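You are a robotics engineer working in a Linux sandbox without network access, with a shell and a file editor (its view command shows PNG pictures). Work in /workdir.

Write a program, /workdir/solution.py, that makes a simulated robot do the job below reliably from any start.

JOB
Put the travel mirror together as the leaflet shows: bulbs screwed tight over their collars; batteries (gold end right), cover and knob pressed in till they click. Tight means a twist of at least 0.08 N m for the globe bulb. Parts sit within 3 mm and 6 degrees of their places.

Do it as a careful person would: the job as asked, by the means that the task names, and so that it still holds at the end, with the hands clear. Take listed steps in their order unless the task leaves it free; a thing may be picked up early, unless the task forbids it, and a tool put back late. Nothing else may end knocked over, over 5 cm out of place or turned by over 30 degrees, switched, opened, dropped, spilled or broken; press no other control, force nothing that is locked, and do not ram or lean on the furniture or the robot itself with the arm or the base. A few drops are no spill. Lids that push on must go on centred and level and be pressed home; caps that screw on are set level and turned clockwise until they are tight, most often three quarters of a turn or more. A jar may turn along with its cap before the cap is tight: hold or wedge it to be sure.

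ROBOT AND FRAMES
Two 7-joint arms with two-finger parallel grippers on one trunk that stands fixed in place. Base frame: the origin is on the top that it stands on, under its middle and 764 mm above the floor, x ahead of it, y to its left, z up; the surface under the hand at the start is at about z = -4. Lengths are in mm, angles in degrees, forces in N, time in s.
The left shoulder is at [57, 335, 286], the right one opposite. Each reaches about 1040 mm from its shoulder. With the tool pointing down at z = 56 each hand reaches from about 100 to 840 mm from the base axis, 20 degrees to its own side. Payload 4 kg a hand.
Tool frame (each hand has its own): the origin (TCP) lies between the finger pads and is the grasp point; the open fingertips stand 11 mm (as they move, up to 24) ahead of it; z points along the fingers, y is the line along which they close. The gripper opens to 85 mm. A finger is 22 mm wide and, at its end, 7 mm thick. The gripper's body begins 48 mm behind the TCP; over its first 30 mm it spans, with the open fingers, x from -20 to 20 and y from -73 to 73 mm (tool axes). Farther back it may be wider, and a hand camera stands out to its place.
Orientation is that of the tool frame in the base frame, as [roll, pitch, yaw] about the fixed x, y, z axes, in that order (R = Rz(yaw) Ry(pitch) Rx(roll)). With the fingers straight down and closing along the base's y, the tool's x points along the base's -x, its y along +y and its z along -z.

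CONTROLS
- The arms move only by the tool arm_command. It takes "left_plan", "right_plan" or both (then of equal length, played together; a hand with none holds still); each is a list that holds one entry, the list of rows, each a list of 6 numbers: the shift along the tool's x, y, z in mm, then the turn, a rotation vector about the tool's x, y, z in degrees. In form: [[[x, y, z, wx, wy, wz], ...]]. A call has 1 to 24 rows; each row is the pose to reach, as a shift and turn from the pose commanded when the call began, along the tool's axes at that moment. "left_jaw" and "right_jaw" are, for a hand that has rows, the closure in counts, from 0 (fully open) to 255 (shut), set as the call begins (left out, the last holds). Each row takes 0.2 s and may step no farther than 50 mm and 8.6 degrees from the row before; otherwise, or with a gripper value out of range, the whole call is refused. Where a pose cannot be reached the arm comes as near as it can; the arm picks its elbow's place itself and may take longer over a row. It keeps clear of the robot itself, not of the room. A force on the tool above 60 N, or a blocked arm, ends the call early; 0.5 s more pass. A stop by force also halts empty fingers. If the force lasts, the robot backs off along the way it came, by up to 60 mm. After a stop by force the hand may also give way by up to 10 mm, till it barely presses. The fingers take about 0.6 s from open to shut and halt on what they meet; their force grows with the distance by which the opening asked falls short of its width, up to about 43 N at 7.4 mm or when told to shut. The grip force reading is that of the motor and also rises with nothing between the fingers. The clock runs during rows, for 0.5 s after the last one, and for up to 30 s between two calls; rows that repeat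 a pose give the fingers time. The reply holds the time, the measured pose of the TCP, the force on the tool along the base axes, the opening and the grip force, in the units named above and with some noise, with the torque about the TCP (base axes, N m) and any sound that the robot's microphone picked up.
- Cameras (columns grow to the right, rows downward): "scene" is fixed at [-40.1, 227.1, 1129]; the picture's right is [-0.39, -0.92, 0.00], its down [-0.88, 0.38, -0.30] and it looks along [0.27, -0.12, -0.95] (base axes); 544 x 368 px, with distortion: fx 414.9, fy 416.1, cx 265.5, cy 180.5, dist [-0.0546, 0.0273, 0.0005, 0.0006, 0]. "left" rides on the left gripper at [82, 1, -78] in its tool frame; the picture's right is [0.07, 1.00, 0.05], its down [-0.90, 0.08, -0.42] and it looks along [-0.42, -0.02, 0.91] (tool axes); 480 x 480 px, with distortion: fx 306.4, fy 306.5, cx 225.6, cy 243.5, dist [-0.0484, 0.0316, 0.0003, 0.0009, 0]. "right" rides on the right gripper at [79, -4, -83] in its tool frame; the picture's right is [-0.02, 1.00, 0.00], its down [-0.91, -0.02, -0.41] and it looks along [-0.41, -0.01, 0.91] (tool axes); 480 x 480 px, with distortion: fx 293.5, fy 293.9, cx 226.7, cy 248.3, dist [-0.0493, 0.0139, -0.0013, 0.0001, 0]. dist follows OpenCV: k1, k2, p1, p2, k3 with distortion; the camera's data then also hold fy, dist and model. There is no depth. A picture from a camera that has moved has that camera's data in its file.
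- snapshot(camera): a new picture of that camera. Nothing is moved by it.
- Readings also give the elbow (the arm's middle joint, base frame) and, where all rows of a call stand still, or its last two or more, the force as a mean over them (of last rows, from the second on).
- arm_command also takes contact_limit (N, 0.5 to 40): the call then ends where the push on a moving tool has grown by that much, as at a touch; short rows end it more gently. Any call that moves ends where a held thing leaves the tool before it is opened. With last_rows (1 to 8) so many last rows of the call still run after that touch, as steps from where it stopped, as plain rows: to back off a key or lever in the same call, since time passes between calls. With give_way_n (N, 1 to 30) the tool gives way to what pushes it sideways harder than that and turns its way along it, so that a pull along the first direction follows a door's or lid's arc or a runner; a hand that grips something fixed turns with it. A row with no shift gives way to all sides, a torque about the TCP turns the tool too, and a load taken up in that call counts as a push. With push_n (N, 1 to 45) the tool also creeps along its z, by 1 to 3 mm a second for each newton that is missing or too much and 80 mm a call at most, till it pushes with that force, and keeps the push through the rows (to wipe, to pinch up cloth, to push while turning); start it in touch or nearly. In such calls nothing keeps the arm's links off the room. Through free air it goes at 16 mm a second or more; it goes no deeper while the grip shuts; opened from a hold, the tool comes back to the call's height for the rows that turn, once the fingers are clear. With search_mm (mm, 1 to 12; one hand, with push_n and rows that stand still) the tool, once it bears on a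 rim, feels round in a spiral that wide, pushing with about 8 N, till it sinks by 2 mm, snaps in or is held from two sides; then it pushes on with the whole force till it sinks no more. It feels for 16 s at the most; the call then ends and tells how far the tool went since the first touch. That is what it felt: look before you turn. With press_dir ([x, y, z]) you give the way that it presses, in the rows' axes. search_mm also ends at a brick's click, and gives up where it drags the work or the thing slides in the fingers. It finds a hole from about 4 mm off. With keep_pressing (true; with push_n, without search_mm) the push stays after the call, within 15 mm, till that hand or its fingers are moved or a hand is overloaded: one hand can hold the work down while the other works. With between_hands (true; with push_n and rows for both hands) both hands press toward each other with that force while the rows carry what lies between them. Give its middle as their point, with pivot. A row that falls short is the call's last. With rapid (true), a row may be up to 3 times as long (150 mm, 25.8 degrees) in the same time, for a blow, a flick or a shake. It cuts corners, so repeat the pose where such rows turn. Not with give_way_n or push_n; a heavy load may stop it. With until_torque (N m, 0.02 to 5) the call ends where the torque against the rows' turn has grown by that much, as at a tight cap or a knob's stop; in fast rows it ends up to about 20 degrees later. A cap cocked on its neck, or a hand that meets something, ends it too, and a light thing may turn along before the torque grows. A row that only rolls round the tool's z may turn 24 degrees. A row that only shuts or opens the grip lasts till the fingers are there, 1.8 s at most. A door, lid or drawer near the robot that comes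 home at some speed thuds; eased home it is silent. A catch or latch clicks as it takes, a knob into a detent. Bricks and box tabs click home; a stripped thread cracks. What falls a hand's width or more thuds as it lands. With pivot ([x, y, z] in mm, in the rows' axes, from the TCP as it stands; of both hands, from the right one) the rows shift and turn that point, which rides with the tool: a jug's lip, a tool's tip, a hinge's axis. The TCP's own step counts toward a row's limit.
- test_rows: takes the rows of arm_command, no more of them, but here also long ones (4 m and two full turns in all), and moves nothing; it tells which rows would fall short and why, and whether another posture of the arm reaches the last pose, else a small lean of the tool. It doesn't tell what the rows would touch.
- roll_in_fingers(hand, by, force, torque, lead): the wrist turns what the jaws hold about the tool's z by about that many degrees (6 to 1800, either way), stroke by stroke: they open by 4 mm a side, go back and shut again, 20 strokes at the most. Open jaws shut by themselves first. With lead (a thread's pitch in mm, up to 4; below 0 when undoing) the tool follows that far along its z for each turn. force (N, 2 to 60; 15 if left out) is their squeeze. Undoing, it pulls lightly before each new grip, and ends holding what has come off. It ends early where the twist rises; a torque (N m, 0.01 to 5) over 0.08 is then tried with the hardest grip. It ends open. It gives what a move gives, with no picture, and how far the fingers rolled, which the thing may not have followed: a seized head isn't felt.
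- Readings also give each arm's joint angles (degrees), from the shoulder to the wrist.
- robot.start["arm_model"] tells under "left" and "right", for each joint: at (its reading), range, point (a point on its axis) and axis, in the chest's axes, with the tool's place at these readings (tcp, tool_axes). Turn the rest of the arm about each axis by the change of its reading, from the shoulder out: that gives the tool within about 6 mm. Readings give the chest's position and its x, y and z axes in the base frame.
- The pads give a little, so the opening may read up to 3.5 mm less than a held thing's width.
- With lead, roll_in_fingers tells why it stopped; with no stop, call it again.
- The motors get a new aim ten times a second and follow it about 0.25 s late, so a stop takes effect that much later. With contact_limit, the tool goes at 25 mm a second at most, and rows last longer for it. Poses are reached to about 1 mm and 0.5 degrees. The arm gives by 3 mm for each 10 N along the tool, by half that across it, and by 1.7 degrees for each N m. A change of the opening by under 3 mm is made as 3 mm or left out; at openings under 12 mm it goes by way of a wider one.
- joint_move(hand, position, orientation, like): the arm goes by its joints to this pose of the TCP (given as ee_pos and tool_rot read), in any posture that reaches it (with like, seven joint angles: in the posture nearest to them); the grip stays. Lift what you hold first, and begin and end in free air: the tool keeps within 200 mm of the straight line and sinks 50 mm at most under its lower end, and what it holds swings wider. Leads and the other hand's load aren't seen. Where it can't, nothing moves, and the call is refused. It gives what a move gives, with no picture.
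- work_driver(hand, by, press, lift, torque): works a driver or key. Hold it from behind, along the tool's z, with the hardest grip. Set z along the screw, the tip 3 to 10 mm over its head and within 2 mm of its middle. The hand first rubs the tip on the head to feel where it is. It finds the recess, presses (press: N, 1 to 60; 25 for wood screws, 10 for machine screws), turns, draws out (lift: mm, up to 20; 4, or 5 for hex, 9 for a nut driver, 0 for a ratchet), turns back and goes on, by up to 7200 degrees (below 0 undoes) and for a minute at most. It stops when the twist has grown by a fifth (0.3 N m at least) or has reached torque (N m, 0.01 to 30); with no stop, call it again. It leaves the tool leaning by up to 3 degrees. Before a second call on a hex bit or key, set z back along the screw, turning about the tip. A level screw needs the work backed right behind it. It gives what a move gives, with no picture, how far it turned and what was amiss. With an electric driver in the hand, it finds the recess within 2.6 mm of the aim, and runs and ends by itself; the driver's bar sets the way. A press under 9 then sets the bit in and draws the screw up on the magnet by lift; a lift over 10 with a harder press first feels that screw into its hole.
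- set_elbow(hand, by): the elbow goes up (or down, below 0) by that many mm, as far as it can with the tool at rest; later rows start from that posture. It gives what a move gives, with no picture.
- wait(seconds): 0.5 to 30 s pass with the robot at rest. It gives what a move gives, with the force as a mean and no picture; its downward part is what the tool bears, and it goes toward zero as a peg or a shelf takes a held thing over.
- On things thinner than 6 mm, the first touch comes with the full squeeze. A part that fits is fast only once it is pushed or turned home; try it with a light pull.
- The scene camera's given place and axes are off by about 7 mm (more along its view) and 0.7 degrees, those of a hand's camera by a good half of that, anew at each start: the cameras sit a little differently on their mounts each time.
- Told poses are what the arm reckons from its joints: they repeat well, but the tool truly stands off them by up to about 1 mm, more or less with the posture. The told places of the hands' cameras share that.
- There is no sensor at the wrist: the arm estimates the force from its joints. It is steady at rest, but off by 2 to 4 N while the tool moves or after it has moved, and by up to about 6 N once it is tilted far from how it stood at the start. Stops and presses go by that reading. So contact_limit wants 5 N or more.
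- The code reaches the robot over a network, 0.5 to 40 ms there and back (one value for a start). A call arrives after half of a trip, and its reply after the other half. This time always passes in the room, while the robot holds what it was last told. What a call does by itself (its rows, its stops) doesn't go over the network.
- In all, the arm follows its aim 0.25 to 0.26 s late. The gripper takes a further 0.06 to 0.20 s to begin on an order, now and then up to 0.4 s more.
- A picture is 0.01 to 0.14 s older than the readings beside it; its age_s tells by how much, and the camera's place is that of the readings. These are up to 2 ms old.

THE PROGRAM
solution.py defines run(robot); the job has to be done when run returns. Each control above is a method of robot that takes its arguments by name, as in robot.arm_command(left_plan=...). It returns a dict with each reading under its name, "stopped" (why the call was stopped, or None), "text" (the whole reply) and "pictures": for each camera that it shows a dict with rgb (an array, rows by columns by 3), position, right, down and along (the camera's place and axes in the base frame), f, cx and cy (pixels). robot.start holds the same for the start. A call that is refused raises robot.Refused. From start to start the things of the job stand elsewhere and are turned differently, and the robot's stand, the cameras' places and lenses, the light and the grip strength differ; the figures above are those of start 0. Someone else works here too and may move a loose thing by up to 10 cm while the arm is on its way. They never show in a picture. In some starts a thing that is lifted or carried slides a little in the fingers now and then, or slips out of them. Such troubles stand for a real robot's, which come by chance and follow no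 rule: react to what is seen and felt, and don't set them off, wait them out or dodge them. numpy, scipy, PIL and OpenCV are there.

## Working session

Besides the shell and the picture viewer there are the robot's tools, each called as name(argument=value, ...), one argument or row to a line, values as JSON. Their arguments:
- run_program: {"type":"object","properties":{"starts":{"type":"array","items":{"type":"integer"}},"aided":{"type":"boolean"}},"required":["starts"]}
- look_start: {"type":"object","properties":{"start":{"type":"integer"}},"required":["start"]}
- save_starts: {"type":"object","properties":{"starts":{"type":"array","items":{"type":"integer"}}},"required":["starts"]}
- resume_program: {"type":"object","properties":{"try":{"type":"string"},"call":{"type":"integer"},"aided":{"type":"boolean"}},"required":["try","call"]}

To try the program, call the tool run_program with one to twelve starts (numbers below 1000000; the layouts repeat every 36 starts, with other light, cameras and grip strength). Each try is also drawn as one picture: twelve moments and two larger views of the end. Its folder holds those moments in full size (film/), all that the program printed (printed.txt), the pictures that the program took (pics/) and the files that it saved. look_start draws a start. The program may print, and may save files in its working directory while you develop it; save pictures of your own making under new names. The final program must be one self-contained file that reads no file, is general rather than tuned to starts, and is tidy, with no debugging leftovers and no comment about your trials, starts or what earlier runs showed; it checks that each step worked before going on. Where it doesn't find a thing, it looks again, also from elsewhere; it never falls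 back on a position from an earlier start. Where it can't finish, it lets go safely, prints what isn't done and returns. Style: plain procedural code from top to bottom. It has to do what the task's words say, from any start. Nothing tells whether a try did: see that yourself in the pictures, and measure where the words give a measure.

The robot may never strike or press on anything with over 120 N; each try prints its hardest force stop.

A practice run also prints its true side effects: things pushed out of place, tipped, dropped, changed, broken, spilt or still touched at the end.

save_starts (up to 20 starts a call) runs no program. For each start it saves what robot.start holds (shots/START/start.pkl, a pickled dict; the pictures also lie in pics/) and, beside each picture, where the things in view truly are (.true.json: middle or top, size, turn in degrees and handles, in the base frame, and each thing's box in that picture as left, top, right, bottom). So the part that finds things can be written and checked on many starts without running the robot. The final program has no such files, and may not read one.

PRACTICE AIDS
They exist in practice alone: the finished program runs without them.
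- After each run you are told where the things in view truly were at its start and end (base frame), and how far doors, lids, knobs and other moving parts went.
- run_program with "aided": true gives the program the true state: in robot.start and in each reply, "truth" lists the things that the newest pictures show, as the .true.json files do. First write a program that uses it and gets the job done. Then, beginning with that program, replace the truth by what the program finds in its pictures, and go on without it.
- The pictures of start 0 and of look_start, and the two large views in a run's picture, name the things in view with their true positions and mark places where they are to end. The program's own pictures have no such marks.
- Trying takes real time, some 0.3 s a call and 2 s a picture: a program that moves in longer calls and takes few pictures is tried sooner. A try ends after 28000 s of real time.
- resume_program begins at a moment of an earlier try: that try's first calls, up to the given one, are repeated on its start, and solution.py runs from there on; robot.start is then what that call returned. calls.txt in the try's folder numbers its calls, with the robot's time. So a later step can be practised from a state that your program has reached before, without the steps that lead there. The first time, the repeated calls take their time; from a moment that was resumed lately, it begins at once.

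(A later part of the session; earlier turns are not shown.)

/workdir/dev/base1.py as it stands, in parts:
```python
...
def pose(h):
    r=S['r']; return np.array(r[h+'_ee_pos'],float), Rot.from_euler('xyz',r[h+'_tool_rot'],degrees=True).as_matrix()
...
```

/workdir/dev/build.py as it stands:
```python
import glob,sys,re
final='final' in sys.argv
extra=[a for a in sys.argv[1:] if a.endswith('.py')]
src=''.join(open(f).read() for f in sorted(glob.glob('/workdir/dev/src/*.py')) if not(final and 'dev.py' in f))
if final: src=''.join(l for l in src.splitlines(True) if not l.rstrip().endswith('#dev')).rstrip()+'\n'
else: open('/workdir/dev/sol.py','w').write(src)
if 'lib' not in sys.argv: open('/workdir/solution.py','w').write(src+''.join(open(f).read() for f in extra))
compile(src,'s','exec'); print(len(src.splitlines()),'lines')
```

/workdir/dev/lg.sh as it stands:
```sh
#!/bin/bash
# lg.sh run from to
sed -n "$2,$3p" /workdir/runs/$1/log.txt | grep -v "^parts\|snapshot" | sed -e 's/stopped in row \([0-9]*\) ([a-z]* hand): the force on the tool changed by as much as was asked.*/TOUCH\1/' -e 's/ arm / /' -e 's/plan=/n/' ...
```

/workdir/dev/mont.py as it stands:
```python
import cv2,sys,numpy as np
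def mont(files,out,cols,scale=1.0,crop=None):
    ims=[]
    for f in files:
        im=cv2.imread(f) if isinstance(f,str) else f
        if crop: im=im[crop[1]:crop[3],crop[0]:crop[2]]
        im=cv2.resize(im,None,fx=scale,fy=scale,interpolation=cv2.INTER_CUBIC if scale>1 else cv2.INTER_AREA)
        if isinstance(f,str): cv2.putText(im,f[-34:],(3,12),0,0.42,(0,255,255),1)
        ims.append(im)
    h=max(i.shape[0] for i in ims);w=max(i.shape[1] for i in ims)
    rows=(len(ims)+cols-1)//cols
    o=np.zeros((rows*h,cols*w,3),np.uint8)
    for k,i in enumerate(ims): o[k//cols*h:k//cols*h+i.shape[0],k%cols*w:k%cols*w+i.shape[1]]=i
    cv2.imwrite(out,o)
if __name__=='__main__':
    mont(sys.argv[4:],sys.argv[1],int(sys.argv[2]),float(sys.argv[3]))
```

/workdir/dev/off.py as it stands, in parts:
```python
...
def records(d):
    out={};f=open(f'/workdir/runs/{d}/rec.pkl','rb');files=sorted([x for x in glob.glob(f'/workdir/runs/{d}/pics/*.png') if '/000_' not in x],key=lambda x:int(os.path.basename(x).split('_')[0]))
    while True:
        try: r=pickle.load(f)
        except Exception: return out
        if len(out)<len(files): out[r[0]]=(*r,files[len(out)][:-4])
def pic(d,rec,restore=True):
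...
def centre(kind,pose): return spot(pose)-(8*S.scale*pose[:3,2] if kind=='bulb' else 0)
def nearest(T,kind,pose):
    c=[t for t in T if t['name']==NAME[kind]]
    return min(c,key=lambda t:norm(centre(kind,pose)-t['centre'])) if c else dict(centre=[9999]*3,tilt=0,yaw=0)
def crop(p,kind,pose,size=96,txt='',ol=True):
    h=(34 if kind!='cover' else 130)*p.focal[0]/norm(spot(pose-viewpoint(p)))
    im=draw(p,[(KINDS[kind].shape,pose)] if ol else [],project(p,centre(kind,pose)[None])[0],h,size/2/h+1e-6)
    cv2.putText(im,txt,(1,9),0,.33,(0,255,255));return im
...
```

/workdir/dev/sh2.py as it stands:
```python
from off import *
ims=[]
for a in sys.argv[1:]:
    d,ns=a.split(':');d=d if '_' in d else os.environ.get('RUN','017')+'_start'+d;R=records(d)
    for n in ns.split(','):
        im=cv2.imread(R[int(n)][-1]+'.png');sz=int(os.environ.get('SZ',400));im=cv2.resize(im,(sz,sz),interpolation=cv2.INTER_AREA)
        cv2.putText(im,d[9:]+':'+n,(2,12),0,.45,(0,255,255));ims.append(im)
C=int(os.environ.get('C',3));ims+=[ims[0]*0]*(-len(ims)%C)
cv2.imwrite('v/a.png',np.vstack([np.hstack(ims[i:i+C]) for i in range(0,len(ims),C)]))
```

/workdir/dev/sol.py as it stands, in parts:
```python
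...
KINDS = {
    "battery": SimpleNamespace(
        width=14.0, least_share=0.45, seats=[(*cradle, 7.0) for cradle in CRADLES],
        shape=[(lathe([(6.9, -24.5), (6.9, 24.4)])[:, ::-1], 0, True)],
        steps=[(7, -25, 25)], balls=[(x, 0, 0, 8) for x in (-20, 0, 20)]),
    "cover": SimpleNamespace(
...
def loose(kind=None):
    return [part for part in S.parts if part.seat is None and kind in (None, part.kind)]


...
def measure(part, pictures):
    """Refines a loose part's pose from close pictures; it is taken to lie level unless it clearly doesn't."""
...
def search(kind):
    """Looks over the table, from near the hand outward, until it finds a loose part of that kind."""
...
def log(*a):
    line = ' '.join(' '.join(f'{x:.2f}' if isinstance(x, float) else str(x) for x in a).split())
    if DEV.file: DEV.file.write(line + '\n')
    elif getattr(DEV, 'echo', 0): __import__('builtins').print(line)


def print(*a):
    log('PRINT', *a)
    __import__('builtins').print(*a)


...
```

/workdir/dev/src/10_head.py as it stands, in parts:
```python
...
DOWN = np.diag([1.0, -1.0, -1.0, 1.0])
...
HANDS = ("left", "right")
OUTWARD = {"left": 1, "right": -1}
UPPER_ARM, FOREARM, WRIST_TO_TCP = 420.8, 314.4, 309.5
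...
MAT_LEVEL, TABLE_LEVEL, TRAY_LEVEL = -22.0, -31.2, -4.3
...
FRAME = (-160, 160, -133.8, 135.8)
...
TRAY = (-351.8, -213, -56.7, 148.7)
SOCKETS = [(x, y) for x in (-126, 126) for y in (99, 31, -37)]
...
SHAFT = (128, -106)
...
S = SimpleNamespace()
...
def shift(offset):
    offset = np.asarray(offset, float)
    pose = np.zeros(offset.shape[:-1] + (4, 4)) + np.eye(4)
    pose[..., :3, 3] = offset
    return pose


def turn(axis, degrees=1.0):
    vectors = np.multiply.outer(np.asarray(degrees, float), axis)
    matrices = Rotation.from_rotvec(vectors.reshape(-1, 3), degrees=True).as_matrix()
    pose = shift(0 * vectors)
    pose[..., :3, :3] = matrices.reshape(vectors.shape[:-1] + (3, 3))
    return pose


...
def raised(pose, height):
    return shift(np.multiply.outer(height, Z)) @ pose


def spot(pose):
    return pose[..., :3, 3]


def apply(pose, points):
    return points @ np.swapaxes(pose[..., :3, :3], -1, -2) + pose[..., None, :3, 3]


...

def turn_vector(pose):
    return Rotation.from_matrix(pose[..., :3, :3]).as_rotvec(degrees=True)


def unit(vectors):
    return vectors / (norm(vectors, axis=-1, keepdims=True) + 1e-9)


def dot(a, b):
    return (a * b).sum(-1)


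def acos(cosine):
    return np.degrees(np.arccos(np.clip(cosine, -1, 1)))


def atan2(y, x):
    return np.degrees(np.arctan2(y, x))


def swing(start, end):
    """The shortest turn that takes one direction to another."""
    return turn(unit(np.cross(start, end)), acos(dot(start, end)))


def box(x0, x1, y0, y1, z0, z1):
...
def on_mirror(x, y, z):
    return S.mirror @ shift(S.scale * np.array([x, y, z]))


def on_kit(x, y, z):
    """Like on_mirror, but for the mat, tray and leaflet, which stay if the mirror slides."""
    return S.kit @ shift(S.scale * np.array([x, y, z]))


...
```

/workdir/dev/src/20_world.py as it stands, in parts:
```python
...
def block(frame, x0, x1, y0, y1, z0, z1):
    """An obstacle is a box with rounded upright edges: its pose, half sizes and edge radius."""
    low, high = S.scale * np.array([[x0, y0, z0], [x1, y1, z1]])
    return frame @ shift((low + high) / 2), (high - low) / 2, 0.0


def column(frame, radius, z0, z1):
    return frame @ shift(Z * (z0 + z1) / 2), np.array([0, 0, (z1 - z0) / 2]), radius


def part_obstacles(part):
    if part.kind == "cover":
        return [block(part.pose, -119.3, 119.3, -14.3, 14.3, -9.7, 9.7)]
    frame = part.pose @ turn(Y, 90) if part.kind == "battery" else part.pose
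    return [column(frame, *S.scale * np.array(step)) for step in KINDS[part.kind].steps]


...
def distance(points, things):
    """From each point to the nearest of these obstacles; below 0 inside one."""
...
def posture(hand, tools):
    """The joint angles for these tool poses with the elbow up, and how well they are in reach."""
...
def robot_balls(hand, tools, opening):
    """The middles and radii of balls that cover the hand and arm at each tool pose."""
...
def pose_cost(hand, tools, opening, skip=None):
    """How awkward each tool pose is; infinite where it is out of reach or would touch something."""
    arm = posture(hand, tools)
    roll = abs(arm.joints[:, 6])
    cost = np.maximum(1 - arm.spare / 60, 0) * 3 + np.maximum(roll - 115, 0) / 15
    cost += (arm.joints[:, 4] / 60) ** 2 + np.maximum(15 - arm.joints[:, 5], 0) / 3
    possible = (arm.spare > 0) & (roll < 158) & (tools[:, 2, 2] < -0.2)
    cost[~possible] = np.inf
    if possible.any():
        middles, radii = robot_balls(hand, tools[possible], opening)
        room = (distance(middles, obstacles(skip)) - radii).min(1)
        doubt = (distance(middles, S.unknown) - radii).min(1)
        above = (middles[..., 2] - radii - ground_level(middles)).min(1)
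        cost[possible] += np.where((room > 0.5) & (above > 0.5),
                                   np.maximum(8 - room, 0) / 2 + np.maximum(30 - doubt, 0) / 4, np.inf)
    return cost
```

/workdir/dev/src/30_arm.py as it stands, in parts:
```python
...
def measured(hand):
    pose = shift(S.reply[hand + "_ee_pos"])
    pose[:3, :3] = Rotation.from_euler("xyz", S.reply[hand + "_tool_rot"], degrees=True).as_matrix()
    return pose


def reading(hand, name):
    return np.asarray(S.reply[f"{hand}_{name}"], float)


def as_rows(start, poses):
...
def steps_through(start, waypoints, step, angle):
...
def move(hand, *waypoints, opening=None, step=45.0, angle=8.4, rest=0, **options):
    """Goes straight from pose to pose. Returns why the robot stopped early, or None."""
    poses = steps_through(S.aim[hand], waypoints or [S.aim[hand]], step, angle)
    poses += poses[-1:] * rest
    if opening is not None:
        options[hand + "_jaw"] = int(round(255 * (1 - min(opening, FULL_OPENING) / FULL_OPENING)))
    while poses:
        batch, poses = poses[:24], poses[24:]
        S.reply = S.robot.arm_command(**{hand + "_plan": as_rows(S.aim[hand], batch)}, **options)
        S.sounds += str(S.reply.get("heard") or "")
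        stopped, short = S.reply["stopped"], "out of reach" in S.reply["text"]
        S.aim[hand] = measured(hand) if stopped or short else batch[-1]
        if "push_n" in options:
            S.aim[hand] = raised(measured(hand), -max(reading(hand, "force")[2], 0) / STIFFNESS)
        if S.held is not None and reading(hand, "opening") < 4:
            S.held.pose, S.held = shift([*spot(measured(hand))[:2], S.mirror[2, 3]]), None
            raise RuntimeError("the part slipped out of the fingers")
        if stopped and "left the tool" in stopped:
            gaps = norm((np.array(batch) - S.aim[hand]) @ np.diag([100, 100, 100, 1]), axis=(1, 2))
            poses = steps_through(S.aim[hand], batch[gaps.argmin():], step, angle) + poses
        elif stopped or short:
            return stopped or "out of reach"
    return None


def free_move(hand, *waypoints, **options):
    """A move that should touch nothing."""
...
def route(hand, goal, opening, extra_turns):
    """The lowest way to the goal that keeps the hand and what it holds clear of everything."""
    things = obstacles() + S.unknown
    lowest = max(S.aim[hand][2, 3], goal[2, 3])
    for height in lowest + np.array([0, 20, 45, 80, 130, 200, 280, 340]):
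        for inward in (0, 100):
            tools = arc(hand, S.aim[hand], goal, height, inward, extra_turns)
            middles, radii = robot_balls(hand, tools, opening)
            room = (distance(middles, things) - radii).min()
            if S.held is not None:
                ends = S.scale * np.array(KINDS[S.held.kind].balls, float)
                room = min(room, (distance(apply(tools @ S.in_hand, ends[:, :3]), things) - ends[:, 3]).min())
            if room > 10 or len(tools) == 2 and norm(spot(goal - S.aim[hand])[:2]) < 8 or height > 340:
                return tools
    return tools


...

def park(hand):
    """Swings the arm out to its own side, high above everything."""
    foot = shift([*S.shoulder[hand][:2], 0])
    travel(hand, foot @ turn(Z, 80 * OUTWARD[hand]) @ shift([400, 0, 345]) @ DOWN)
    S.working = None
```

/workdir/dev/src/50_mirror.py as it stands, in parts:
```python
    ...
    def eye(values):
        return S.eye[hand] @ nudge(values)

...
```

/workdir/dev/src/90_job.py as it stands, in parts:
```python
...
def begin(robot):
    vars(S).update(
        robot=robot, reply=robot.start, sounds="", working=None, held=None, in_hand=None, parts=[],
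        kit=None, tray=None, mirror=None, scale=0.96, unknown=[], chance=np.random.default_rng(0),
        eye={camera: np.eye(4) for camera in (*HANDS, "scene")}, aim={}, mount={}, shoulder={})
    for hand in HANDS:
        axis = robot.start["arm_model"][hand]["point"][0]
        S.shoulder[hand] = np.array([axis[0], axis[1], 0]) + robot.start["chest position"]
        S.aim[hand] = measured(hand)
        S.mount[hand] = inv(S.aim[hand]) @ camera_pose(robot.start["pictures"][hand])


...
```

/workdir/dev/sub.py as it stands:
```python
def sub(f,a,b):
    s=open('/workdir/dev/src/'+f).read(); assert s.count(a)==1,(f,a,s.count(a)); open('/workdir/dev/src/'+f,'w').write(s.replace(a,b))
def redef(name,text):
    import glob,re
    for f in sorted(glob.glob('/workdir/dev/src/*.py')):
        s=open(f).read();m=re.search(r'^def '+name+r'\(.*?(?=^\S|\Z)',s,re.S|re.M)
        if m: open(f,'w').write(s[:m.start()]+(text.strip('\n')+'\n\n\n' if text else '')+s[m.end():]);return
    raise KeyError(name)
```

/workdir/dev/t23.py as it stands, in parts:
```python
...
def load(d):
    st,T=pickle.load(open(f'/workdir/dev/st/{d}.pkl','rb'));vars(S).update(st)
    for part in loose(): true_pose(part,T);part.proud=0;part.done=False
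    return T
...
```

```bash
cd /workdir; python3 - <<'E'
import json,glob
o=[]
for s in range(36):
    T=[t for f in glob.glob(f'shots/{s}/pics/*scene*.true.json') for t in (lambda j: j if isinstance(j,list) else j.get('things',j))(json.load(open(f)))]
    m=[t for t in T if 'mirror' in t['name']]
    o.append(f"{s}:{[round(v) for v in m[0].get('centre',m[0].get('middle'))[:2]]}/{m[0].get('yaw',m[0].get('turn')):.0f}".replace(' ','') if m else f'{s}:?')
print(*o)
E
for a in 42:638 42:680 42:1081 42:1092 45:708 45:1151 45:1208 54:782 54:1078 54:1119 59:736 59:838 59:984 59:999 67:861 46:912; do s=${a%:*}; n=${a#*:}; echo "$a $(head -$n runs/017_start$s/log.txt | grep snapshot | tail -2 | cut -d' ' -f1 | tr '\n' ' ') $(head -$n runs/017_start$s/log.txt | tail -9 | grep 'measured' | tail -1 | cut -c14-130) $(sed -n ${n}p runs/017_start$s/log.txt | cut -c15-50)"; done
```

```text
0:[328,94]/-92 1:[283,-34]/-91 2:[375,53]/-101 3:[359,46]/-84 4:[330,41]/-88 5:[317,130]/-82 6:[306,41]/-93 7:[323,100]/-89 8:[376,-111]/-77 9:[374,-325]/-81 10:[294,143]/-90 11:[325,131]/-84 12:[306,107]/-88 13:[308,131]/-85 14:[328,72]/-93 15:[365,92]/-93 16:[351,123]/-99 17:[344,-120]/-94 18:[331,210]/-104 19:[329,93]/-96 20:[341,44]/-99 21:[349,16]/-89 22:[354,76]/-98 23:[347,-145]/-84 24:[364,-134]/-79 25:[439,-1]/129 26:[335,52]/-97 27:[338,81]/-81 28:[378,136]/-103 29:[305,126]/-84 30:[348,199]/-90 31:[334,-116]/-89 32:[364,-104]/-76 33:[349,111]/-102 34:[323,127]/-82 35:[334,33]/-82
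42:638 #505 #508   [496.55 224.79 13.47] 166.04 [1. 0.93] TRUE err [-0.3 -0.1 -0.2] tilt 167  no way was found to take the bulb
42:680 #536 #540   [397.48 205.17 19.32] 66.52 [0.82 0.65 0.87] TRUE err [-1. 0.8 1.3] tilt 67  the fingers did not close on the bu
42:1081 #856 #859   [496.83 224.82 12.88] 165.37 [0.98 0.77] TRUE err [-0.1 -0.1 -0.9] tilt 165  no way was found to take the bulb
42:1092 #864 #867   [397.14 206.11 19.32] 66.77 [0.93 0.84] TRUE err [-0.6 0.2 1.4] tilt 67  no way was found to take the bulb
45:708 #509 #512   [303.34 4.73 59.38] 163.17 [1. 0.9] TRUE err [ 1.6 -0.1 15. ] tilt 0  no way was found to take the bulb
45:1151 #868 #871   [304.72 8.31 46.15] 145.43 [0.22 0.13] TRUE err [ 2.1 -1. 0.7] tilt 0  the bulb is not where it was seen
45:1208 #911 #914   [437.22 8.03 43.62] 114.64 [0.8 0.8] TRUE err [-0.8 1. 6.9] tilt 70  the bulb lies otherwise than it see
54:782 #574 #578   [370.53 384.52 27.16] 109.05 [0.85 0.84 0.93] TRUE err [-0.3 -1.4 0.6] tilt 102  the bulb lies otherwise than it see
54:1078 #805 #808   [370.81 384.21 27.7 ] 167.58 [0.86 0.92] TRUE err [-0.4 -6.3 6.1] tilt 102  no way was found to take the bulb
54:1119 #830 #838    the bulb does not go down where it 
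59:736 #533 #536   [308.29 33.8 36.05] 163.64 [0.99 0.79] TRUE err [ 2.4 -0.2 14.3] tilt 0  no way was found to take the bulb
59:838 #615 #618   [357.35 241.6 21.16] 142.24 [0.85 0.89] TRUE err [ 1.2 -4.9 6.1] tilt 90  no way was found to take the bulb
59:984 #733 #736   [308.5 33.95 36.74] 162.08 [0.97 0.84] TRUE err [ 2.7 -0.7 14.9] tilt 0  no way was found to take the bulb
59:999 #744 #747   [357.14 241.02 21.16] 79.95 [0.81 0.82 1. ] TRUE err [-0.3 -1.1 -1.2] tilt 90  the bulb lies otherwise than it see
67:861 #622 #625   [495.6 145.03 19.77] 84.19 [0.84 0.73 0.79] TRUE err [ 0.9 -0.2 3. ] tilt 66  the bulb lies otherwise than it see
46:912 #676 #679    the bulb is not where it was seen
```

```bash
cd /workdir; export OMP_NUM_THREADS=1; C=4 SZ=330 python3 dev/sh2.py 42:505,540,867 45:509,914 54:578,808,830 59:533,618,747 46:676
```

```text
(no output)
```

View /workdir/v/a.png

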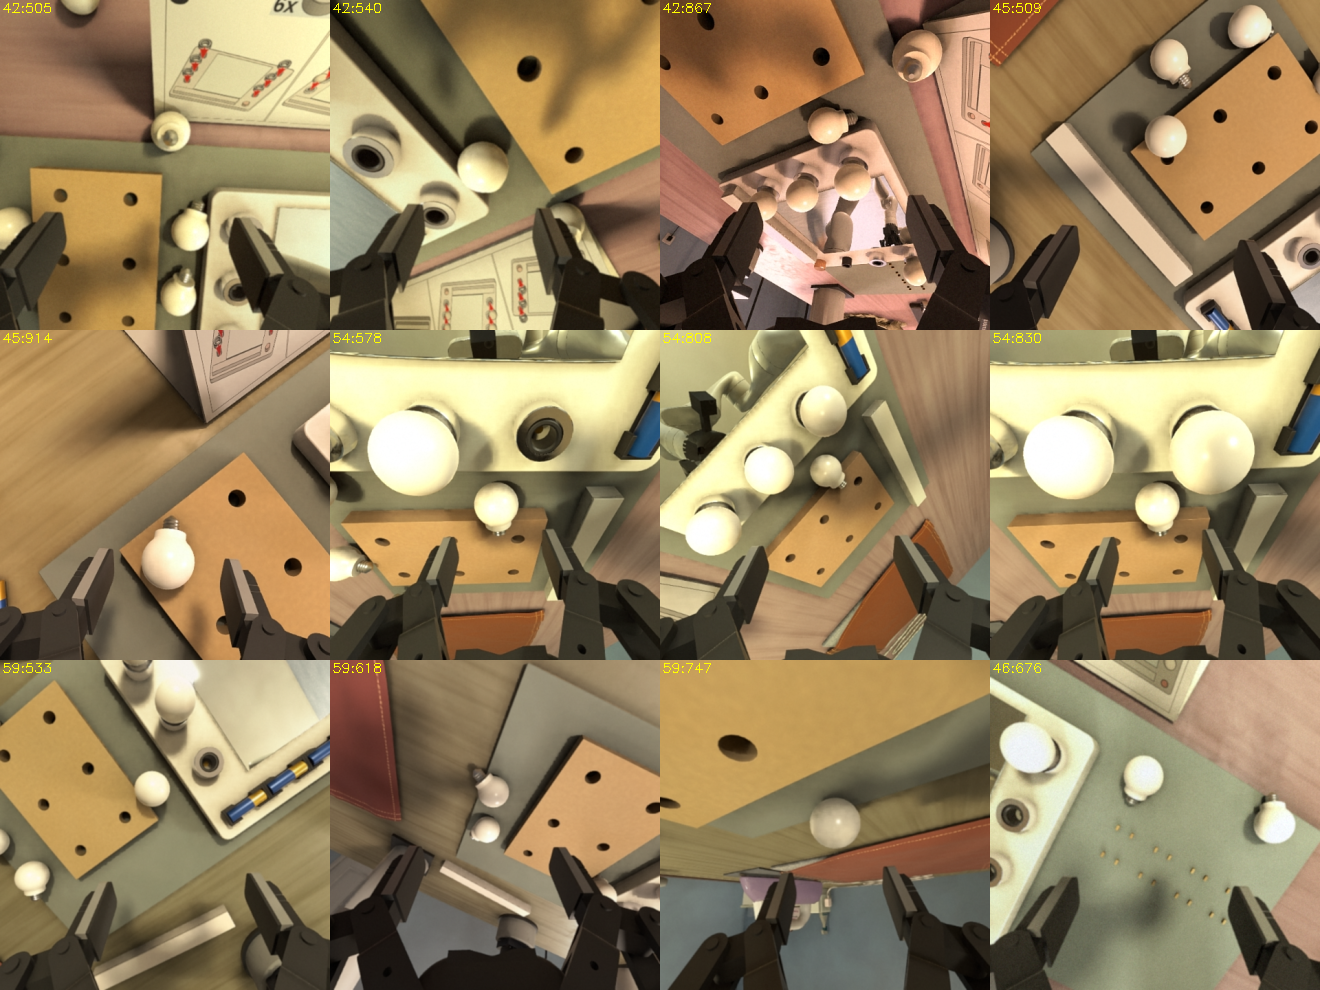

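```bash
cd /workdir; export OMP_NUM_THREADS=1; f(){ dev/lg.sh 017_start$1 $2 $3 $4 | sed -e 's/Tz [^ ]* //' | grep -v "free fit"; }; f 42 420 433 150; f 54 1094 1119 170; cat > dev/t34.py <<'E'
from off import *
for d,n0,name in (('42',308,'collar'),('36',375,'collar'),('61',642,'collar'),('42',696,'bulb')):
    seen=[]
    for n,r in records('017_start'+d).items():
        for t in r[3] or []:
            k=(t['centre'],t['tilt'])
            if name in t['name'] and n>n0 and all(norm(np.subtract(k[0],q[1][0]))>6 for q in seen): seen.append((n,k))
    print(d,*[f"{n}:{np.int_(k[0]).tolist()}/{k[1]}".replace(' ','') for n,k in seen])
E
python3 dev/t34.py
```

```text
measured collar [ 197.74 -367.07 3.96] 21.79 [0.89 0.85] TRUE err [ 0.7 -0.1 -0. ] tilt 22
plan collar seat right cost 32.49 lean 33.77 w 31.90 [264.92 -75.34 28.8 ]
#298 t448 l n24 p [575.8, 299.9, 341.4] F [-1 -2 0] op 85.1/0 j [ 4 17 22 89 -37 67 14]
#299 t453 l n20 p [126.5, 723.4, 343.6] F [-1 -3 0] op 85.1/0 j [-38 16 57 87 -13 84 15]
#300 t454 l n1 p [129.7, 723.4, 344.7] F [-2 -3 0] op 85.1/0 j [-38 16 57 87 -13 84 15]
#302 t458 r n18,jaw=93 p [197.3, -378.9, 66.6] F [ 0 -1 -1] op 54.3/0 j [-33 37 36 143 -45 51 22]
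measured collar [ 197.31 -369.18 5.52] 21.18 [0.81] TRUE err [ 0.3 -2.2 1.5] tilt 22
#304 t460 r n2,cont=9,jaw=129 p [196.5, -380.1, 23.2] F [ 0 0 -1] op 42.3/0 j [-40 46 29 144 -57 43 36]
#305 t462 r n2,jaw=255 p [196.5, -380.0, 23.2] F [0 0 0] op 31.6/39 j [-40 46 29 144 -57 43 36]
#306 t463 r n1,cont=12 p [196.4, -380.4, 43.9] F [ 0 -2 0] op 31.6/39 j [-38 41 32 144 -51 46 30]
#308 t467 r n24 p [275.9, -309.9, 311.8] F [ 1 1 -1] op 0.0/32 j [ 9 3 15 107 -8 91 -4] stopped in row 17 (right hand): the held thing left t
PRINT Trouble: the part slipped out of the fingers
#820 t1329 l n2,jaw=47 p [369.4, 381.8, 84.9] F [1 0 2] op 69.3/0 j [ 6 23 1 133 35 26 68]
#821 t1330 l n3 p [369.8, 382.0, 134.5] F [-1 -2 1] op 69.3/0 j [ 1 16 -4 129 28 36 76]
===== bulb [370.72 384.55 26.77] -> [126. -37. 37.2]
#823 t1333 l n11,jaw=0 p [341.9, 429.9, 144.2] F [ 0 -3 0] op 85.3/0 j [-39 15 -3 128 -24 41 109]
#826 t1337 l n16,jaw=0 p [416.4, 343.3, 140.0] F [ 1 -1 5] op 85.3/0 j [ 8 34 -12 103 28 69 106]
tray [-0.16 0.16 0.03 -0.02 -0.04] [1.]
measured bulb [370.92 384.48 27.46] 137.79 [0.84 0.93] TRUE err [-0.1 -2.5 4.1] tilt 102
plan bulb spot left cost 15.18 lean 15.00 w 37.92 [ 390.1 -127.26 26.33]
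#829 t1343 l n10,jaw=75 p [369.8, 381.1, 84.2] F [1 0 3] op 60.3/0 j [ 7 24 2 133 35 26 65]
measured bulb [370.78 384.57 26.79] 132.49 [0.82 0.85 0.91] TRUE err [-0.2 -1.9 2.9] tilt 102
#831 t1346 l n2,cont=9,jaw=111 p [370.2, 381.8, 39.1] F [ 0 -1 1] op 48.4/0 j [ 12 32 10 135 42 15 57]
#832 t1347 l n2,jaw=255 p [369.9, 381.6, 38.9] F [ 1 -1 0] op 36.8/42 j [ 12 32 10 135 42 15 57]
#833 t1348 l n1,cont=12 p [370.4, 381.8, 58.9] F [ 0 -3 -1] op 36.8/42 j [ 9 28 6 134 39 20 60]
#835 t1354 l n24 p [384.1, -133.9, 140.5] F [2 1 2] op 36.8/42 j [ 91 64 36 60 14 82 -117]
#836 t1354 l n2 p [384.3, -133.3, 95.0] F [ 0 -2 3] op 36.8/42 j [ 91 67 36 61 13 78 -119]
#837 t1355 l n1 p [383.0, -133.4, 96.3] F [ 1 -1 3] op 36.8/42 j [ 91 67 36 61 13 78 -119]
in hand [ 0.18 0. 12.5 ] moved [ 0.18 0.06 -0.29] [-0. -0. 0.] 0.99 1
#839 t1356 l n3 p [383.0, -134.1, 60.0] F [0 0 2] op 36.8/42 j [ 91 70 35 60 12 76 -121]
#840 t1358 l n1,cont=7 p [383.8, -133.9, 45.6] F [-1 1 4] op 36.8/42 j [ 91 72 35 60 12 75 -122] TOUCH1
over place [ 0.83 -0.25 11.68]
PRINT Trouble: the bulb does not go down where it was to be setTraceback (most recent call last):
  File "/workdir/dev/t34.py", line 6, in <module>
    k=(t['centre'],t['tilt'])
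                   ~^^^^^^^^
KeyError: 'tilt'
```

```bash
cd /workdir; export OMP_NUM_THREADS=1; sed -i "s/t\['tilt'\]/t.get('tilt')/" dev/t34.py; python3 dev/t34.py; C=3 SZ=400 python3 dev/sh2.py 42:$(grep snapshot runs/017_start42/log.txt | awk -F'[# ]' '$2>308' | head -2 | cut -d' ' -f1 | tr -d '#' | paste -sd,) 61:$(grep snapshot runs/017_start61/log.txt | head -1 | cut -d' ' -f1 | tr -d '#')
```

```text
42 313:[404,154,28]/0 313:[340,157,28]/0 313:[312,-446,7]/90 313:[328,-79,28]/0 316:[392,-82,28]/0 340:[276,160,28]/0
36 380:[296,213,33]/0 380:[144,-297,4]/0 380:[359,212,33]/0 380:[423,211,33]/0 380:[416,-26,33]/0 380:[309,-144,12]/0 392:[289,-23,95]/0 397:[289,-22,33]/0 417:[354,-25,95]/0 422:[353,-25,33]/0
61
42 701:[495,225,21]/166 701:[826,377,7]/66 701:[404,203,15]/67 701:[339,158,48]/0 701:[403,155,48]/0 701:[394,390,18]/90 713:[405,-211,77]/69 720:[406,-210,15]/67 734:[430,264,91]/1 741:[430,264,29]/0 750:[275,162,108]/0 764:[275,161,54]/0 804:[434,335,90]/6 811:[435,335,29]/0 821:[392,-81,109]/0 833:[392,-82,54]/0 958:[363,339,90]/1
```

View /workdir/v/a.png

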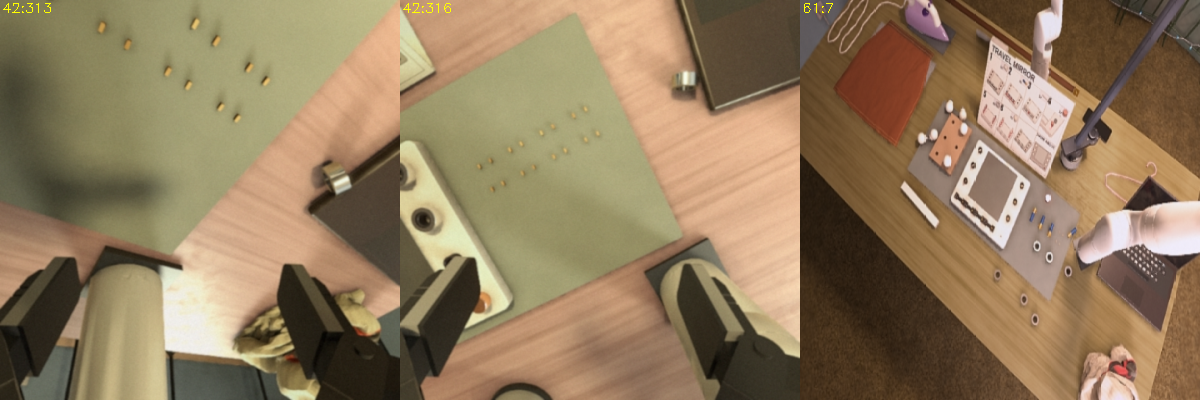

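```bash
cd /workdir; python3 - <<'E'
import glob,re,collections,numpy as np
C=collections.Counter();off=collections.defaultdict(list);ov=collections.defaultdict(list)
for d in sorted(glob.glob('runs/017*')):
    if d[-2:] in ('37','41'): continue
    L=open(d+'/log.txt').read().split('\n');kind=''
    for i,l in enumerate(L):
        if l.startswith('plan'): kind=' '.join(l.split()[1:3]);first=True
        if l.startswith('over place') and first: ov[kind].append(float(l.strip('] ').split()[-1]));first=False
        if ' joi ' in l or 'joint_move' in l:
            why=[re.search(r'\(row \d+: ([^;(]*)',m)[1].strip() for m in L[i-4:i] if ' test ' in m]
            if d[-2:]!='61': C[(why[0] if why else '', 'fail' if any('PRINT' in m for m in L[i:i+3]) else 'ok')]+=1
        if ' set ' in l: C['set_elbow'+('short' if 'out of reach' in l else '')]+=1
        if l.startswith('in seat'):
            a=[np.array(x.split(),float) for x in re.findall(r'\[(.*?)\]',l)]
            off[l.split()[2]].append([np.hypot(*a[0][:2]),a[0][2],np.linalg.norm(a[1]),a[2][0]])
print(C)
np.set_printoptions(precision=2,suppress=True,linewidth=200)
for k,v in off.items(): print(k,len(v),*np.percentile(v,[0,10,50,90,100],axis=0).T)
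for k,v in ov.items(): print(k,len(v),np.percentile(v,[0,10,50,90,100]))
E
dev/lg.sh 017_start67 412 426 200
```

```text
Counter({'set_elbow': 40, ('the arm would meet the other arm', 'fail'): 10, ('joint 1 at its end', 'ok'): 5, ('joint 6 at its end', 'fail'): 4, 'set_elbowshort': 2, ('the arm would meet the other arm', 'ok'): 1})
battery 36 [0.13 0.32 1.08 1.87 3.78] [-0.81 -0.23  0.47  0.98  1.42] [0.04 0.11 0.26 0.63 4.03] [0.38 0.74 0.83 0.91 0.95]
knob 10 [0.17 0.66 0.96 1.3  1.45] [0.44 0.72 0.97 1.46 2.65] [0.21 0.3  0.71 0.91 1.13] [0.73 0.75 0.77 0.84 0.84]
collar 57 [0.1  0.3  0.62 1.1  5.31] [-1.21 -0.34  0.17  0.88  1.11] [0.16 0.31 0.54 1.02 1.64] [0.32 0.82 0.89 0.94 0.95]
bulb 101 [0.04 0.18 0.42 0.89 2.91] [-0.65 -0.01  0.69  1.14  2.82] [0.02 0.05 0.11 0.26 0.55] [0.19 0.73 0.89 0.97 1.  ]
cover 4 [0.23 0.24 1.01 2.23 2.43] [-0.51 -0.44 -0.07  0.73  0.98] [0.15 0.15 0.2  0.29 0.31] [0.95 0.96 0.97 0.98 0.98]
battery seat 36 [0.9  2.11 4.58 7.91 9.99]
knob seat 10 [ 1.77  2.03 12.21 13.75 13.9 ]
collar seat 58 [-0.95 -0.65 -0.15 15.23 15.53]
bulb seat 51 [ 4.47  7.03  8.16  9.81 11.45]
bulb tray 41 [-1.22 -0.74  0.57 13.14 15.11]
bulb spot 16 [-1.91 -1.25  0.43  2.09 11.68]
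cover seat 4 [0.21 2.8  8.93 9.17 9.23]
battery spot 3 [-0.45 -0.34  0.12  0.3   0.35]
collar spot 1 [-0.87 -0.87 -0.87 -0.87 -0.87]
#304 t493 l n2,jaw=255 p [43.2, -235.6, 19.1] F [-1 -1 1] Tz 0.17 op 32.4/42 j [ 80 47 -8 101 -20 17 -127]
#305 t495 l n1,cont=12 p [42.9, -235.1, 39.8] F [ 0 -2 -2] Tz -0.14 op 32.4/42 j [ 81 45 -7 100 -20 20 -128]
#307 t500 l n24 p [324.5, -108.4, 390.6] F [ 0 -2 -2] Tz -0.10 op 32.4/42 j [ 57 29 -14 54 15 98 -8]
#308 t504 l n16 p [425.5, -0.5, 111.0] F [ 1 -2 -1] Tz -0.04 op 32.4/42 j [ 43 44 -18 86 34 66 44]
in hand [-0.41 0. 21.48] moved [-1.05 -0.08 0.46] [ 0. 0.25 -0. ] 1.05 1
follow [ 0.33 -0.34 0.12 0.18 0.48] [0.97]
follow [-0.18 -0.01 -0.03 0.01 0.25] [0.91]
#310 t505 l n3 p [424.0, -1.7, 74.9] F [-1 -1 0] Tz 0.05 op 32.4/43 j [ 43 47 -17 88 35 62 42]
#311 t506 l n1,cont=9 p [425.0, -2.4, 64.4] F [ 0 -1 -1] Tz 0.15 op 32.4/43 j [ 44 48 -17 88 36 61 41] TOUCH1
over place [ 1.42 -1.19 14.72]
#312 t524 l n2,push=9,sear=4,pres=[0.3, 0.0, 0.9] p [426.1, -1.7, 64.3] F [1 1 7] Tz 0.18 op 32.4/42 j [ 44 48 -17 88 36 60 41] the left tool went since the first touch: [0.9, 0.6, -0.2]
#313 t524 l n1 p [426.0, -1.7, 64.3] F [2 0 3] Tz 0.19 op 32.4/42 j [ 44 48 -17 88 36 60 41]
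over place [ 2.56 -0.49 14.65]
PRINT Trouble: the collar does not go over its socket
```

```bash
cd /workdir/dev; export OMP_NUM_THREADS=1; python3 - <<'E'
from sub import *
redef('obstacles','''
def fittings():
    """The sockets and the cradles' ends."""
    return ([column(on_mirror(*socket, 0), 10.5, 0, 15.2) for socket in SOCKETS]
            + [block(S.mirror, x + side - 6, x + side + 6, y - 10.75, y + 10.75, 0, 9.4)
               for x, y in CRADLES for side in (-23, 23)])


def obstacles(skip=None):
    """Everything known that stands above the mat, but for one part."""
    found = [column(np.eye(4), 52, -20, 62), column(shift(90 * Z) @ turn(Y, -12), 28, 0, 1100),
             (shift([-12, 0, 85]), np.array([40, 0, 30]), 28)]
    for shoulder in S.shoulder.values():
        foot = shift([*shoulder[:2], 0])
        found += [column(foot, 50, 0, 220), column(foot, 72, 220, 345), (foot, np.array([52, 52, 6]), 0)]
    if S.kit is None:
        return found
    leaflet = on_kit(0, 0, TABLE_LEVEL) @ shift(192 * Y)
    found += [block(S.tray, *TRAY, MAT_LEVEL, TRAY_LEVEL), block(S.mirror, *FRAME, MAT_LEVEL, 0),
              (leaflet @ turn(X, 60) @ shift([0, 50, -8]), np.array([212, 50, 10]), 0),
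              (leaflet @ turn(X, 61.5) @ shift([0, 205, -12]), np.array([220, 110, 16]), 0),
              (leaflet @ shift([0, 150, 70]), np.array([212, 60, 70]), 0),
              column(on_mirror(*SHAFT, 0), 3, 0, 11), *fittings()]
    for part in S.parts:
        if part is not skip and part is not S.held:
            found += part_obstacles(part)
    return found
''')
sub('20_world.py','''    possible = (arm.spare > 0) & (roll < 158) & (tools[:, 2, 2] < -0.2)
''','''    possible = (arm.spare > 0) & (roll < 158) & (tools[:, 2, 2] < -0.2)
    for refused in S.refused[hand]:
        cost += 25 * (pose_gap(tools, refused) < 60)
''')
sub('10_head.py','''def turn_vector(pose):''','''def pose_gap(poses, other):
    """How far apart poses are; a degree counts as about 2.5 mm."""
    return norm((poses - other) @ np.diag([100, 100, 100, 1]), axis=(-2, -1))


def turn_vector(pose):''')
sub('30_arm.py','''            gaps = norm((np.array(batch) - S.aim[hand]) @ np.diag([100, 100, 100, 1]), axis=(1, 2))
            poses = steps_through(S.aim[hand], batch[gaps.argmin():], step, angle) + poses
''','''            poses = steps_through(S.aim[hand], batch[pose_gap(batch, S.aim[hand]).argmin():], step, angle) + poses
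''')
redef('arc','''
def arc(hand, start, goal, floor, extra_turns, inward=0, turning=(0, 1)):
    """Tool poses from over the start to over the goal, round the arm's own base and none under the floor.

    The way bends inward by that much, and the tool changes its orientation in that share of it.
    """
    ends = []
    for tool in (start, goal):
        arm = spot(tool) - S.shoulder[hand]
        bearing = atan2(arm[1], arm[0])
        local = turn(Z, -bearing) @ tool
        roll = turn_vector(inv(swing(-Z, local[:3, 2]) @ DOWN) @ local)[2]
        ends.append(np.r_[bearing, norm(arm[:2]), tool[2, 3], roll, local[:3, 2]])
    ends[1][3] += 360 * extra_turns

    def poses(count):
        shares = np.linspace(0, 1, count)
        bearing, radius, height = (ends[0] + np.outer(shares, ends[1] - ends[0])).T[:3]
        attitude = (ends[0] + np.outer(np.interp(shares, turning, (0, 1)), ends[1] - ends[0]))[:, 3:]
        radius = np.maximum(radius - inward * np.sin(np.pi * shares), np.minimum(radius, 330))
        along = unit(attitude[:, 1:])
        wrist = np.c_[radius, 0 * radius, np.maximum(height, floor) - S.shoulder[hand][2]] - WRIST_TO_TCP * along
        limits = np.sqrt(np.maximum(np.array([[248], [729]]) ** 2 - dot(wrist[:, 1:], wrist[:, 1:]), 0))
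        wrist[:, 0] = np.clip(wrist[:, 0], *limits)
        tools = shift(wrist + WRIST_TO_TCP * along) @ swing(-Z, along) @ DOWN @ turn(Z, attitude[:, 0])
        return shift(S.shoulder[hand]) @ turn(Z, bearing) @ tools

    changes = inv(poses(17)[:-1]) @ poses(17)[1:]
    return poses(2 + int(16 * max(norm(spot(changes), axis=1).max() / 43, norm(turn_vector(changes), axis=1).max() / 8)))
''')
redef('swing','''
def swing(start, end):
    """The shortest turn that takes one direction to another."""
    return turn(unit(np.cross(start, end)) * acos(dot(start, end))[..., None])
''')
redef('route','''
def routes(hand, goal, opening, extra_turns):
    """The three best ways to the goal: low, in reach, and clear for the arm and what it holds."""
    start, things = S.aim[hand], obstacles() + S.unknown

    def rooms(tools):
        middles, radii = robot_balls(hand, tools, opening)
        if S.held:
            balls = S.scale * np.array(KINDS[S.held.kind].balls, float)
            middles = np.concatenate([middles, apply(tools @ S.in_hand, balls[:, :3])], 1)
            radii = np.r_[radii, balls[:, 3]]
        return np.array([(distance(middles, [thing]) - radii).min() for thing in things])

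    ends = np.array([start, goal])
    at_ends = rooms(ends) - 2
    wanted = np.minimum(np.maximum(at_ends, rooms(raised(ends, 60)) - 2), 10)
    lowest = min(ends[:, 2, 3].max(), 140)
    found = []
    for rise in (0, 20, 45, 80, 130, 200, 280):
        for turning in ((0, 1), (0.3, 1), (0, 0.7)):
            for inward in (0, 100, -100):
                tools = arc(hand, start, goal, lowest + rise, extra_turns, inward, turning)
                legs = np.array(steps_through(start, tools[:1], 30, 9) + steps_through(goal, tools[-1:], 30, 9))
                lacking = np.r_[wanted - rooms(tools), np.minimum(at_ends, 3) - rooms(legs),
                                -12 - posture(hand, tools).spare.min()].clip(0).sum()
                found.append((lacking + rise / 20 + len(tools) / 10, lacking, tools))
            if min(way[1] for way in found) < 1:
                break
        if min(way[1] for way in found) < 1:
            break
    return [tools for _, _, tools in sorted(found, key=lambda way: way[0])[:3]]
''')
redef('travel','''
def travel(hand, goal, opening=None, then=None, may_unwind=True):
    """Takes the hand up, across and down to the goal, in a posture that can go on to `then`."""
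    if S.working not in (None, hand):
        park(S.working)
    S.working = hand
    onward = [goal] if then is None else [goal, then]
    joints, posed = reading(hand, "joint angles"), posture(hand, goal)

    def final_roll(extra_turns):
        tools = arc(hand, S.aim[hand], goal, 0, extra_turns)
        rolls = np.unwrap(posture(hand, tools).joints[:, [4, 6]].sum(1), period=360)
        return abs(joints[4] + joints[6] + rolls[-1] - rolls[0] - posed.joints[4])

    objections = []
    for extra_turns in sorted((0, -1, 1), key=final_roll)[:2]:
        for tools in routes(hand, goal, max(reading(hand, "opening"), opening or 0), extra_turns):
            rows = as_rows(S.aim[hand], [*tools[:-1:len(tools) // 20 + 1], tools[-1], *onward])
            objections.append(S.robot.test_rows(**{hand + "_plan": rows})["text"])
            if "fall short" not in objections[-1]:
                free_move(hand, *tools, goal, opening=opening, rest=1)
                sag = posed.elbow - reading(hand, "elbow")
                if norm(sag) > 210:
                    S.reply = S.robot.set_elbow(hand=hand, by=float(sag[2] - 8))
                return
    if not may_unwind or "would meet" in objections[0]:
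        S.refused[hand].append(onward[-1])
        raise RuntimeError(f"the {hand} arm cannot get there")
    unwind(hand)
    travel(hand, goal, opening, then, False)


def easy_pose(hand, bearing):
    """A pose high over the table, with all joints well within their ranges."""
    return shift([*S.shoulder[hand][:2], 0]) @ turn(Z, bearing) @ shift([400, 0, 345]) @ DOWN


def unwind(hand):
    """Lifts the hand and brings the arm by its joints into its natural posture."""
    arm = spot(S.aim[hand]) - S.shoulder[hand]
    tool = easy_pose(hand, np.clip(atan2(arm[1], arm[0]), -45, 45))
    move(hand, arc(hand, S.aim[hand], tool, 300, 0)[0])
    S.reply = S.robot.joint_move(
        hand=hand, position=spot(tool).tolist(), like=posture(hand, tool).joints.tolist(),
        orientation=Rotation.from_matrix(tool[:3, :3]).as_euler("xyz", degrees=True).tolist())
    S.aim[hand] = measured(hand)
''')
redef('park','''
def park(hand):
    """Swings the arm out to its own side, high above everything."""
    travel(hand, easy_pose(hand, 80 * OUTWARD[hand]))
    S.working = None
''')
sub('90_job.py','aim={}, mount={}, shoulder={})','aim={}, mount={}, shoulder={},\n        refused={hand: [] for hand in HANDS})')
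E
cd ..; grep -h -B6 " joi " runs/017_start{42,45,46,54,64,67}/log.txt | grep "joint 1\| joi " | cut -c1-210 | head -8
```

```text
#27 test right hand would fall short: row 7, 8, 9 (row 7: joint 1 at its end (1 is at the shoulder); short by 15.0 mm and 0.0 degrees; another posture of the arm reaches the last pose)
#28 test right hand would fall short: row 13, 14, 15, 16, 17, 18 (row 13: joint 1, 7 at its end (1 is at the shoulder); short by 14.0 mm and 19.0 degrees; another posture of the arm reaches the last pose)
#30 t51 joi r posi=[480.5, -672.8, 340.0],like=[-43.7, 23.0, 0.0, 73.0, -8.3, 72.2, 41.3],orie=[178.5, -14.2, -3.9] p [480.3, -673.0, 339.6] F [0 1 1] Tz 0.12 op 85.1/0 j [-44 23 0 73 -8 72 41]
#42 test left hand would fall short: row 13, 14, 15, 16, 17 (row 13: joint 1 at its end (1 is at the shoulder); short by 22.0 mm and 5.0 degrees; another posture of the arm reaches the last pose)
#45 t70 joi l posi=[129.6, 723.9, 340.0],like=[-80.0, 12.2, 0.0, 86.5, 0.0, 81.3, -0.0],orie=[180.0, 0.0, 80.0] p [129.5, 723.9, 340.0] F [ 0 1 -2] Tz -0.01 op 85.0/0 j [-82 12 -2 86 0 81 0]
#33 test right hand would fall short: row 2, 3, 4, 5, 6, 7, 8 (row 2: joint 1 at its end (1 is at the shoulder); short by 18.0 mm and 1.0 degrees; another posture of the arm reaches the last pose)
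#34 test right hand would fall short: row 3, 4, 5, 6, 7, 8, 9, 10, 11, 12, 13, 14, 16, 17, 18, 19 (row 3: joint 1 at its end (1 is at the shoulder); short by 25.0 mm and 23.0 degrees; another posture of the arm
#36 t65 joi r posi=[107.4, -505.5, 340.0],like=[-95.3, -12.2, -0.0, 112.8, -11.8, 88.9, 121.1],orie=[-177.7, -15.0, 24.3] p [107.3, -505.7, 340.1] F [0 1 1] Tz 0.13 op 85.2/0 j [-91 -12 4 113 -11 89 120]
```

```bash
cd /workdir; export OMP_NUM_THREADS=1; grep -h "^plan bulb" runs/017*/log.txt | awk '{print $3, int($10/5)*5, int($8/15)*15}' | sort | uniq -c | tr '\n' ';'; cat > dev/t35.py <<'E'
from off import *
import re
def cases(d,kinds):
  R=records(d);L=open(f'runs/{d}/log.txt').read().split('\n');cur=[];first=False
  for i,l in enumerate(L):
    if l.startswith('====='): cur=[];first=True
    if 'snapshot' in l: cur.append(int(l.split()[0][1:]))
    if l.startswith('measured') and first:
        first=False
        k=l.split()[1];c=np.array(re.search(r'\[(.*?)\]',l)[1].split(),float)
        if k not in kinds: continue
        ps=[pic(d,R[n]) for n in cur];part=min(loose(k),key=lambda q:norm(spot(q.pose)-c))
        yield k,part,ps
if __name__=='__main__':
  E=[];ims=[]
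  for d in sys.argv[2:]:
    d=os.path.basename(d)
    if d in ('017_start37','017_start41','017_start61'): continue
    for k,part,ps in cases(d,sys.argv[1].split(',')):
        t0=time.time()
        try: measure(part,ps);ok=''
        except RuntimeError: ok='LOST'
        T=nearest([t for p in ps for t in p.truth or []],k,part.pose);e=centre(k,part.pose)-T['centre']
        if norm(e)>40 or 'tilt' not in T: continue
        dt=acos(part.pose[2,2])-T['tilt'] if k!='battery' else 0;E.append((norm(e[:2]),abs(e[2]),abs(dt),time.time()-t0))
        if norm(e)>3.3 or abs(dt)>7 or ok:
            print(d[-2:],k,[p.number for p in ps],e.round(1),T['tilt'],round(dt),ok);ims+=[crop(p,k,part.pose,110,f'{d[-2:]}:{p.number}') for p in ps]
  print(len(E),np.percentile(E,[50,90,100],axis=0).T)
  if ims: ims=ims[:60];ims+=[ims[0]*0]*(-len(ims)%12);cv2.imwrite('v/a.png',np.vstack([np.hstack(ims[i:i+12]) for i in range(0,len(ims),12)]))
E
python3 dev/build.py lib; sed -i 's/^    if not hasattr(S,.unknown.): S.unknown=\[\]/&\n    if not hasattr(S,"refused"): S.refused={h:[] for h in HANDS}\n    for q in S.parts: vars(q).setdefault("tried",[])/' dev/off.py; python3 dev/t35.py bulb runs/017*
```

```text
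     53 seat 35 0;      4 spot 10 0;      8 spot 35 0;      9 spot 35 15;     12 tray 35 0;     11 tray 35 15;     25 tray 35 30;      1 tray 35 60;1760 lines
45 bulb [509, 512] [ 1.6 -0.1 15. ] 0 163 
45 bulb [868, 871] [-1.4  5.3 -0.1] 0 159 LOST
45 bulb [876, 879] [-1.4  5.3 -0.1] 0 159 LOST
45 bulb [892, 895] [-7.  -2.4  3.8] 0 62 
46 bulb [602] [ 0.6 -0.4  3.4] 0 0 
54 bulb [571, 574] [-0.3 -2.7  3. ] 102 27 
54 bulb [793, 797] [-0.2 -2.5  3.3] 102 36 
54 bulb [805, 808] [-0.4 -6.3  6.1] 102 66 
54 bulb [813, 816] [ 0.1 -2.7  3.8] 102 36 
54 bulb [824, 827] [-0.1 -2.5  4.1] 102 36 
59 bulb [533, 536] [ 2.4 -0.2 14.3] 0 164 
59 bulb [615, 618] [ 1.2 -4.9  6.1] 90 52 
59 bulb [623, 626] [ 1.1 -0.3  1.4] 90 10 
59 bulb [733, 736] [ 2.7 -0.7 14.9] 0 162 
59 bulb [741, 744] [-0.2 -1.3  2.4] 90 14 
59 bulb [752, 755] [ 2.4 -2.1 14.7] 0 161 
59 bulb [760, 763] [-0.4 -0.9 -0.8] 90 -8 
69 bulb [809, 812] [ 0.2 -0.2  1. ] 90 11 
134 [[  0.85   2.17   7.42]
 [  0.94   2.82  14.95]
 [  0.67  13.17 163.64]
 [  0.4    0.43   0.46]]
```

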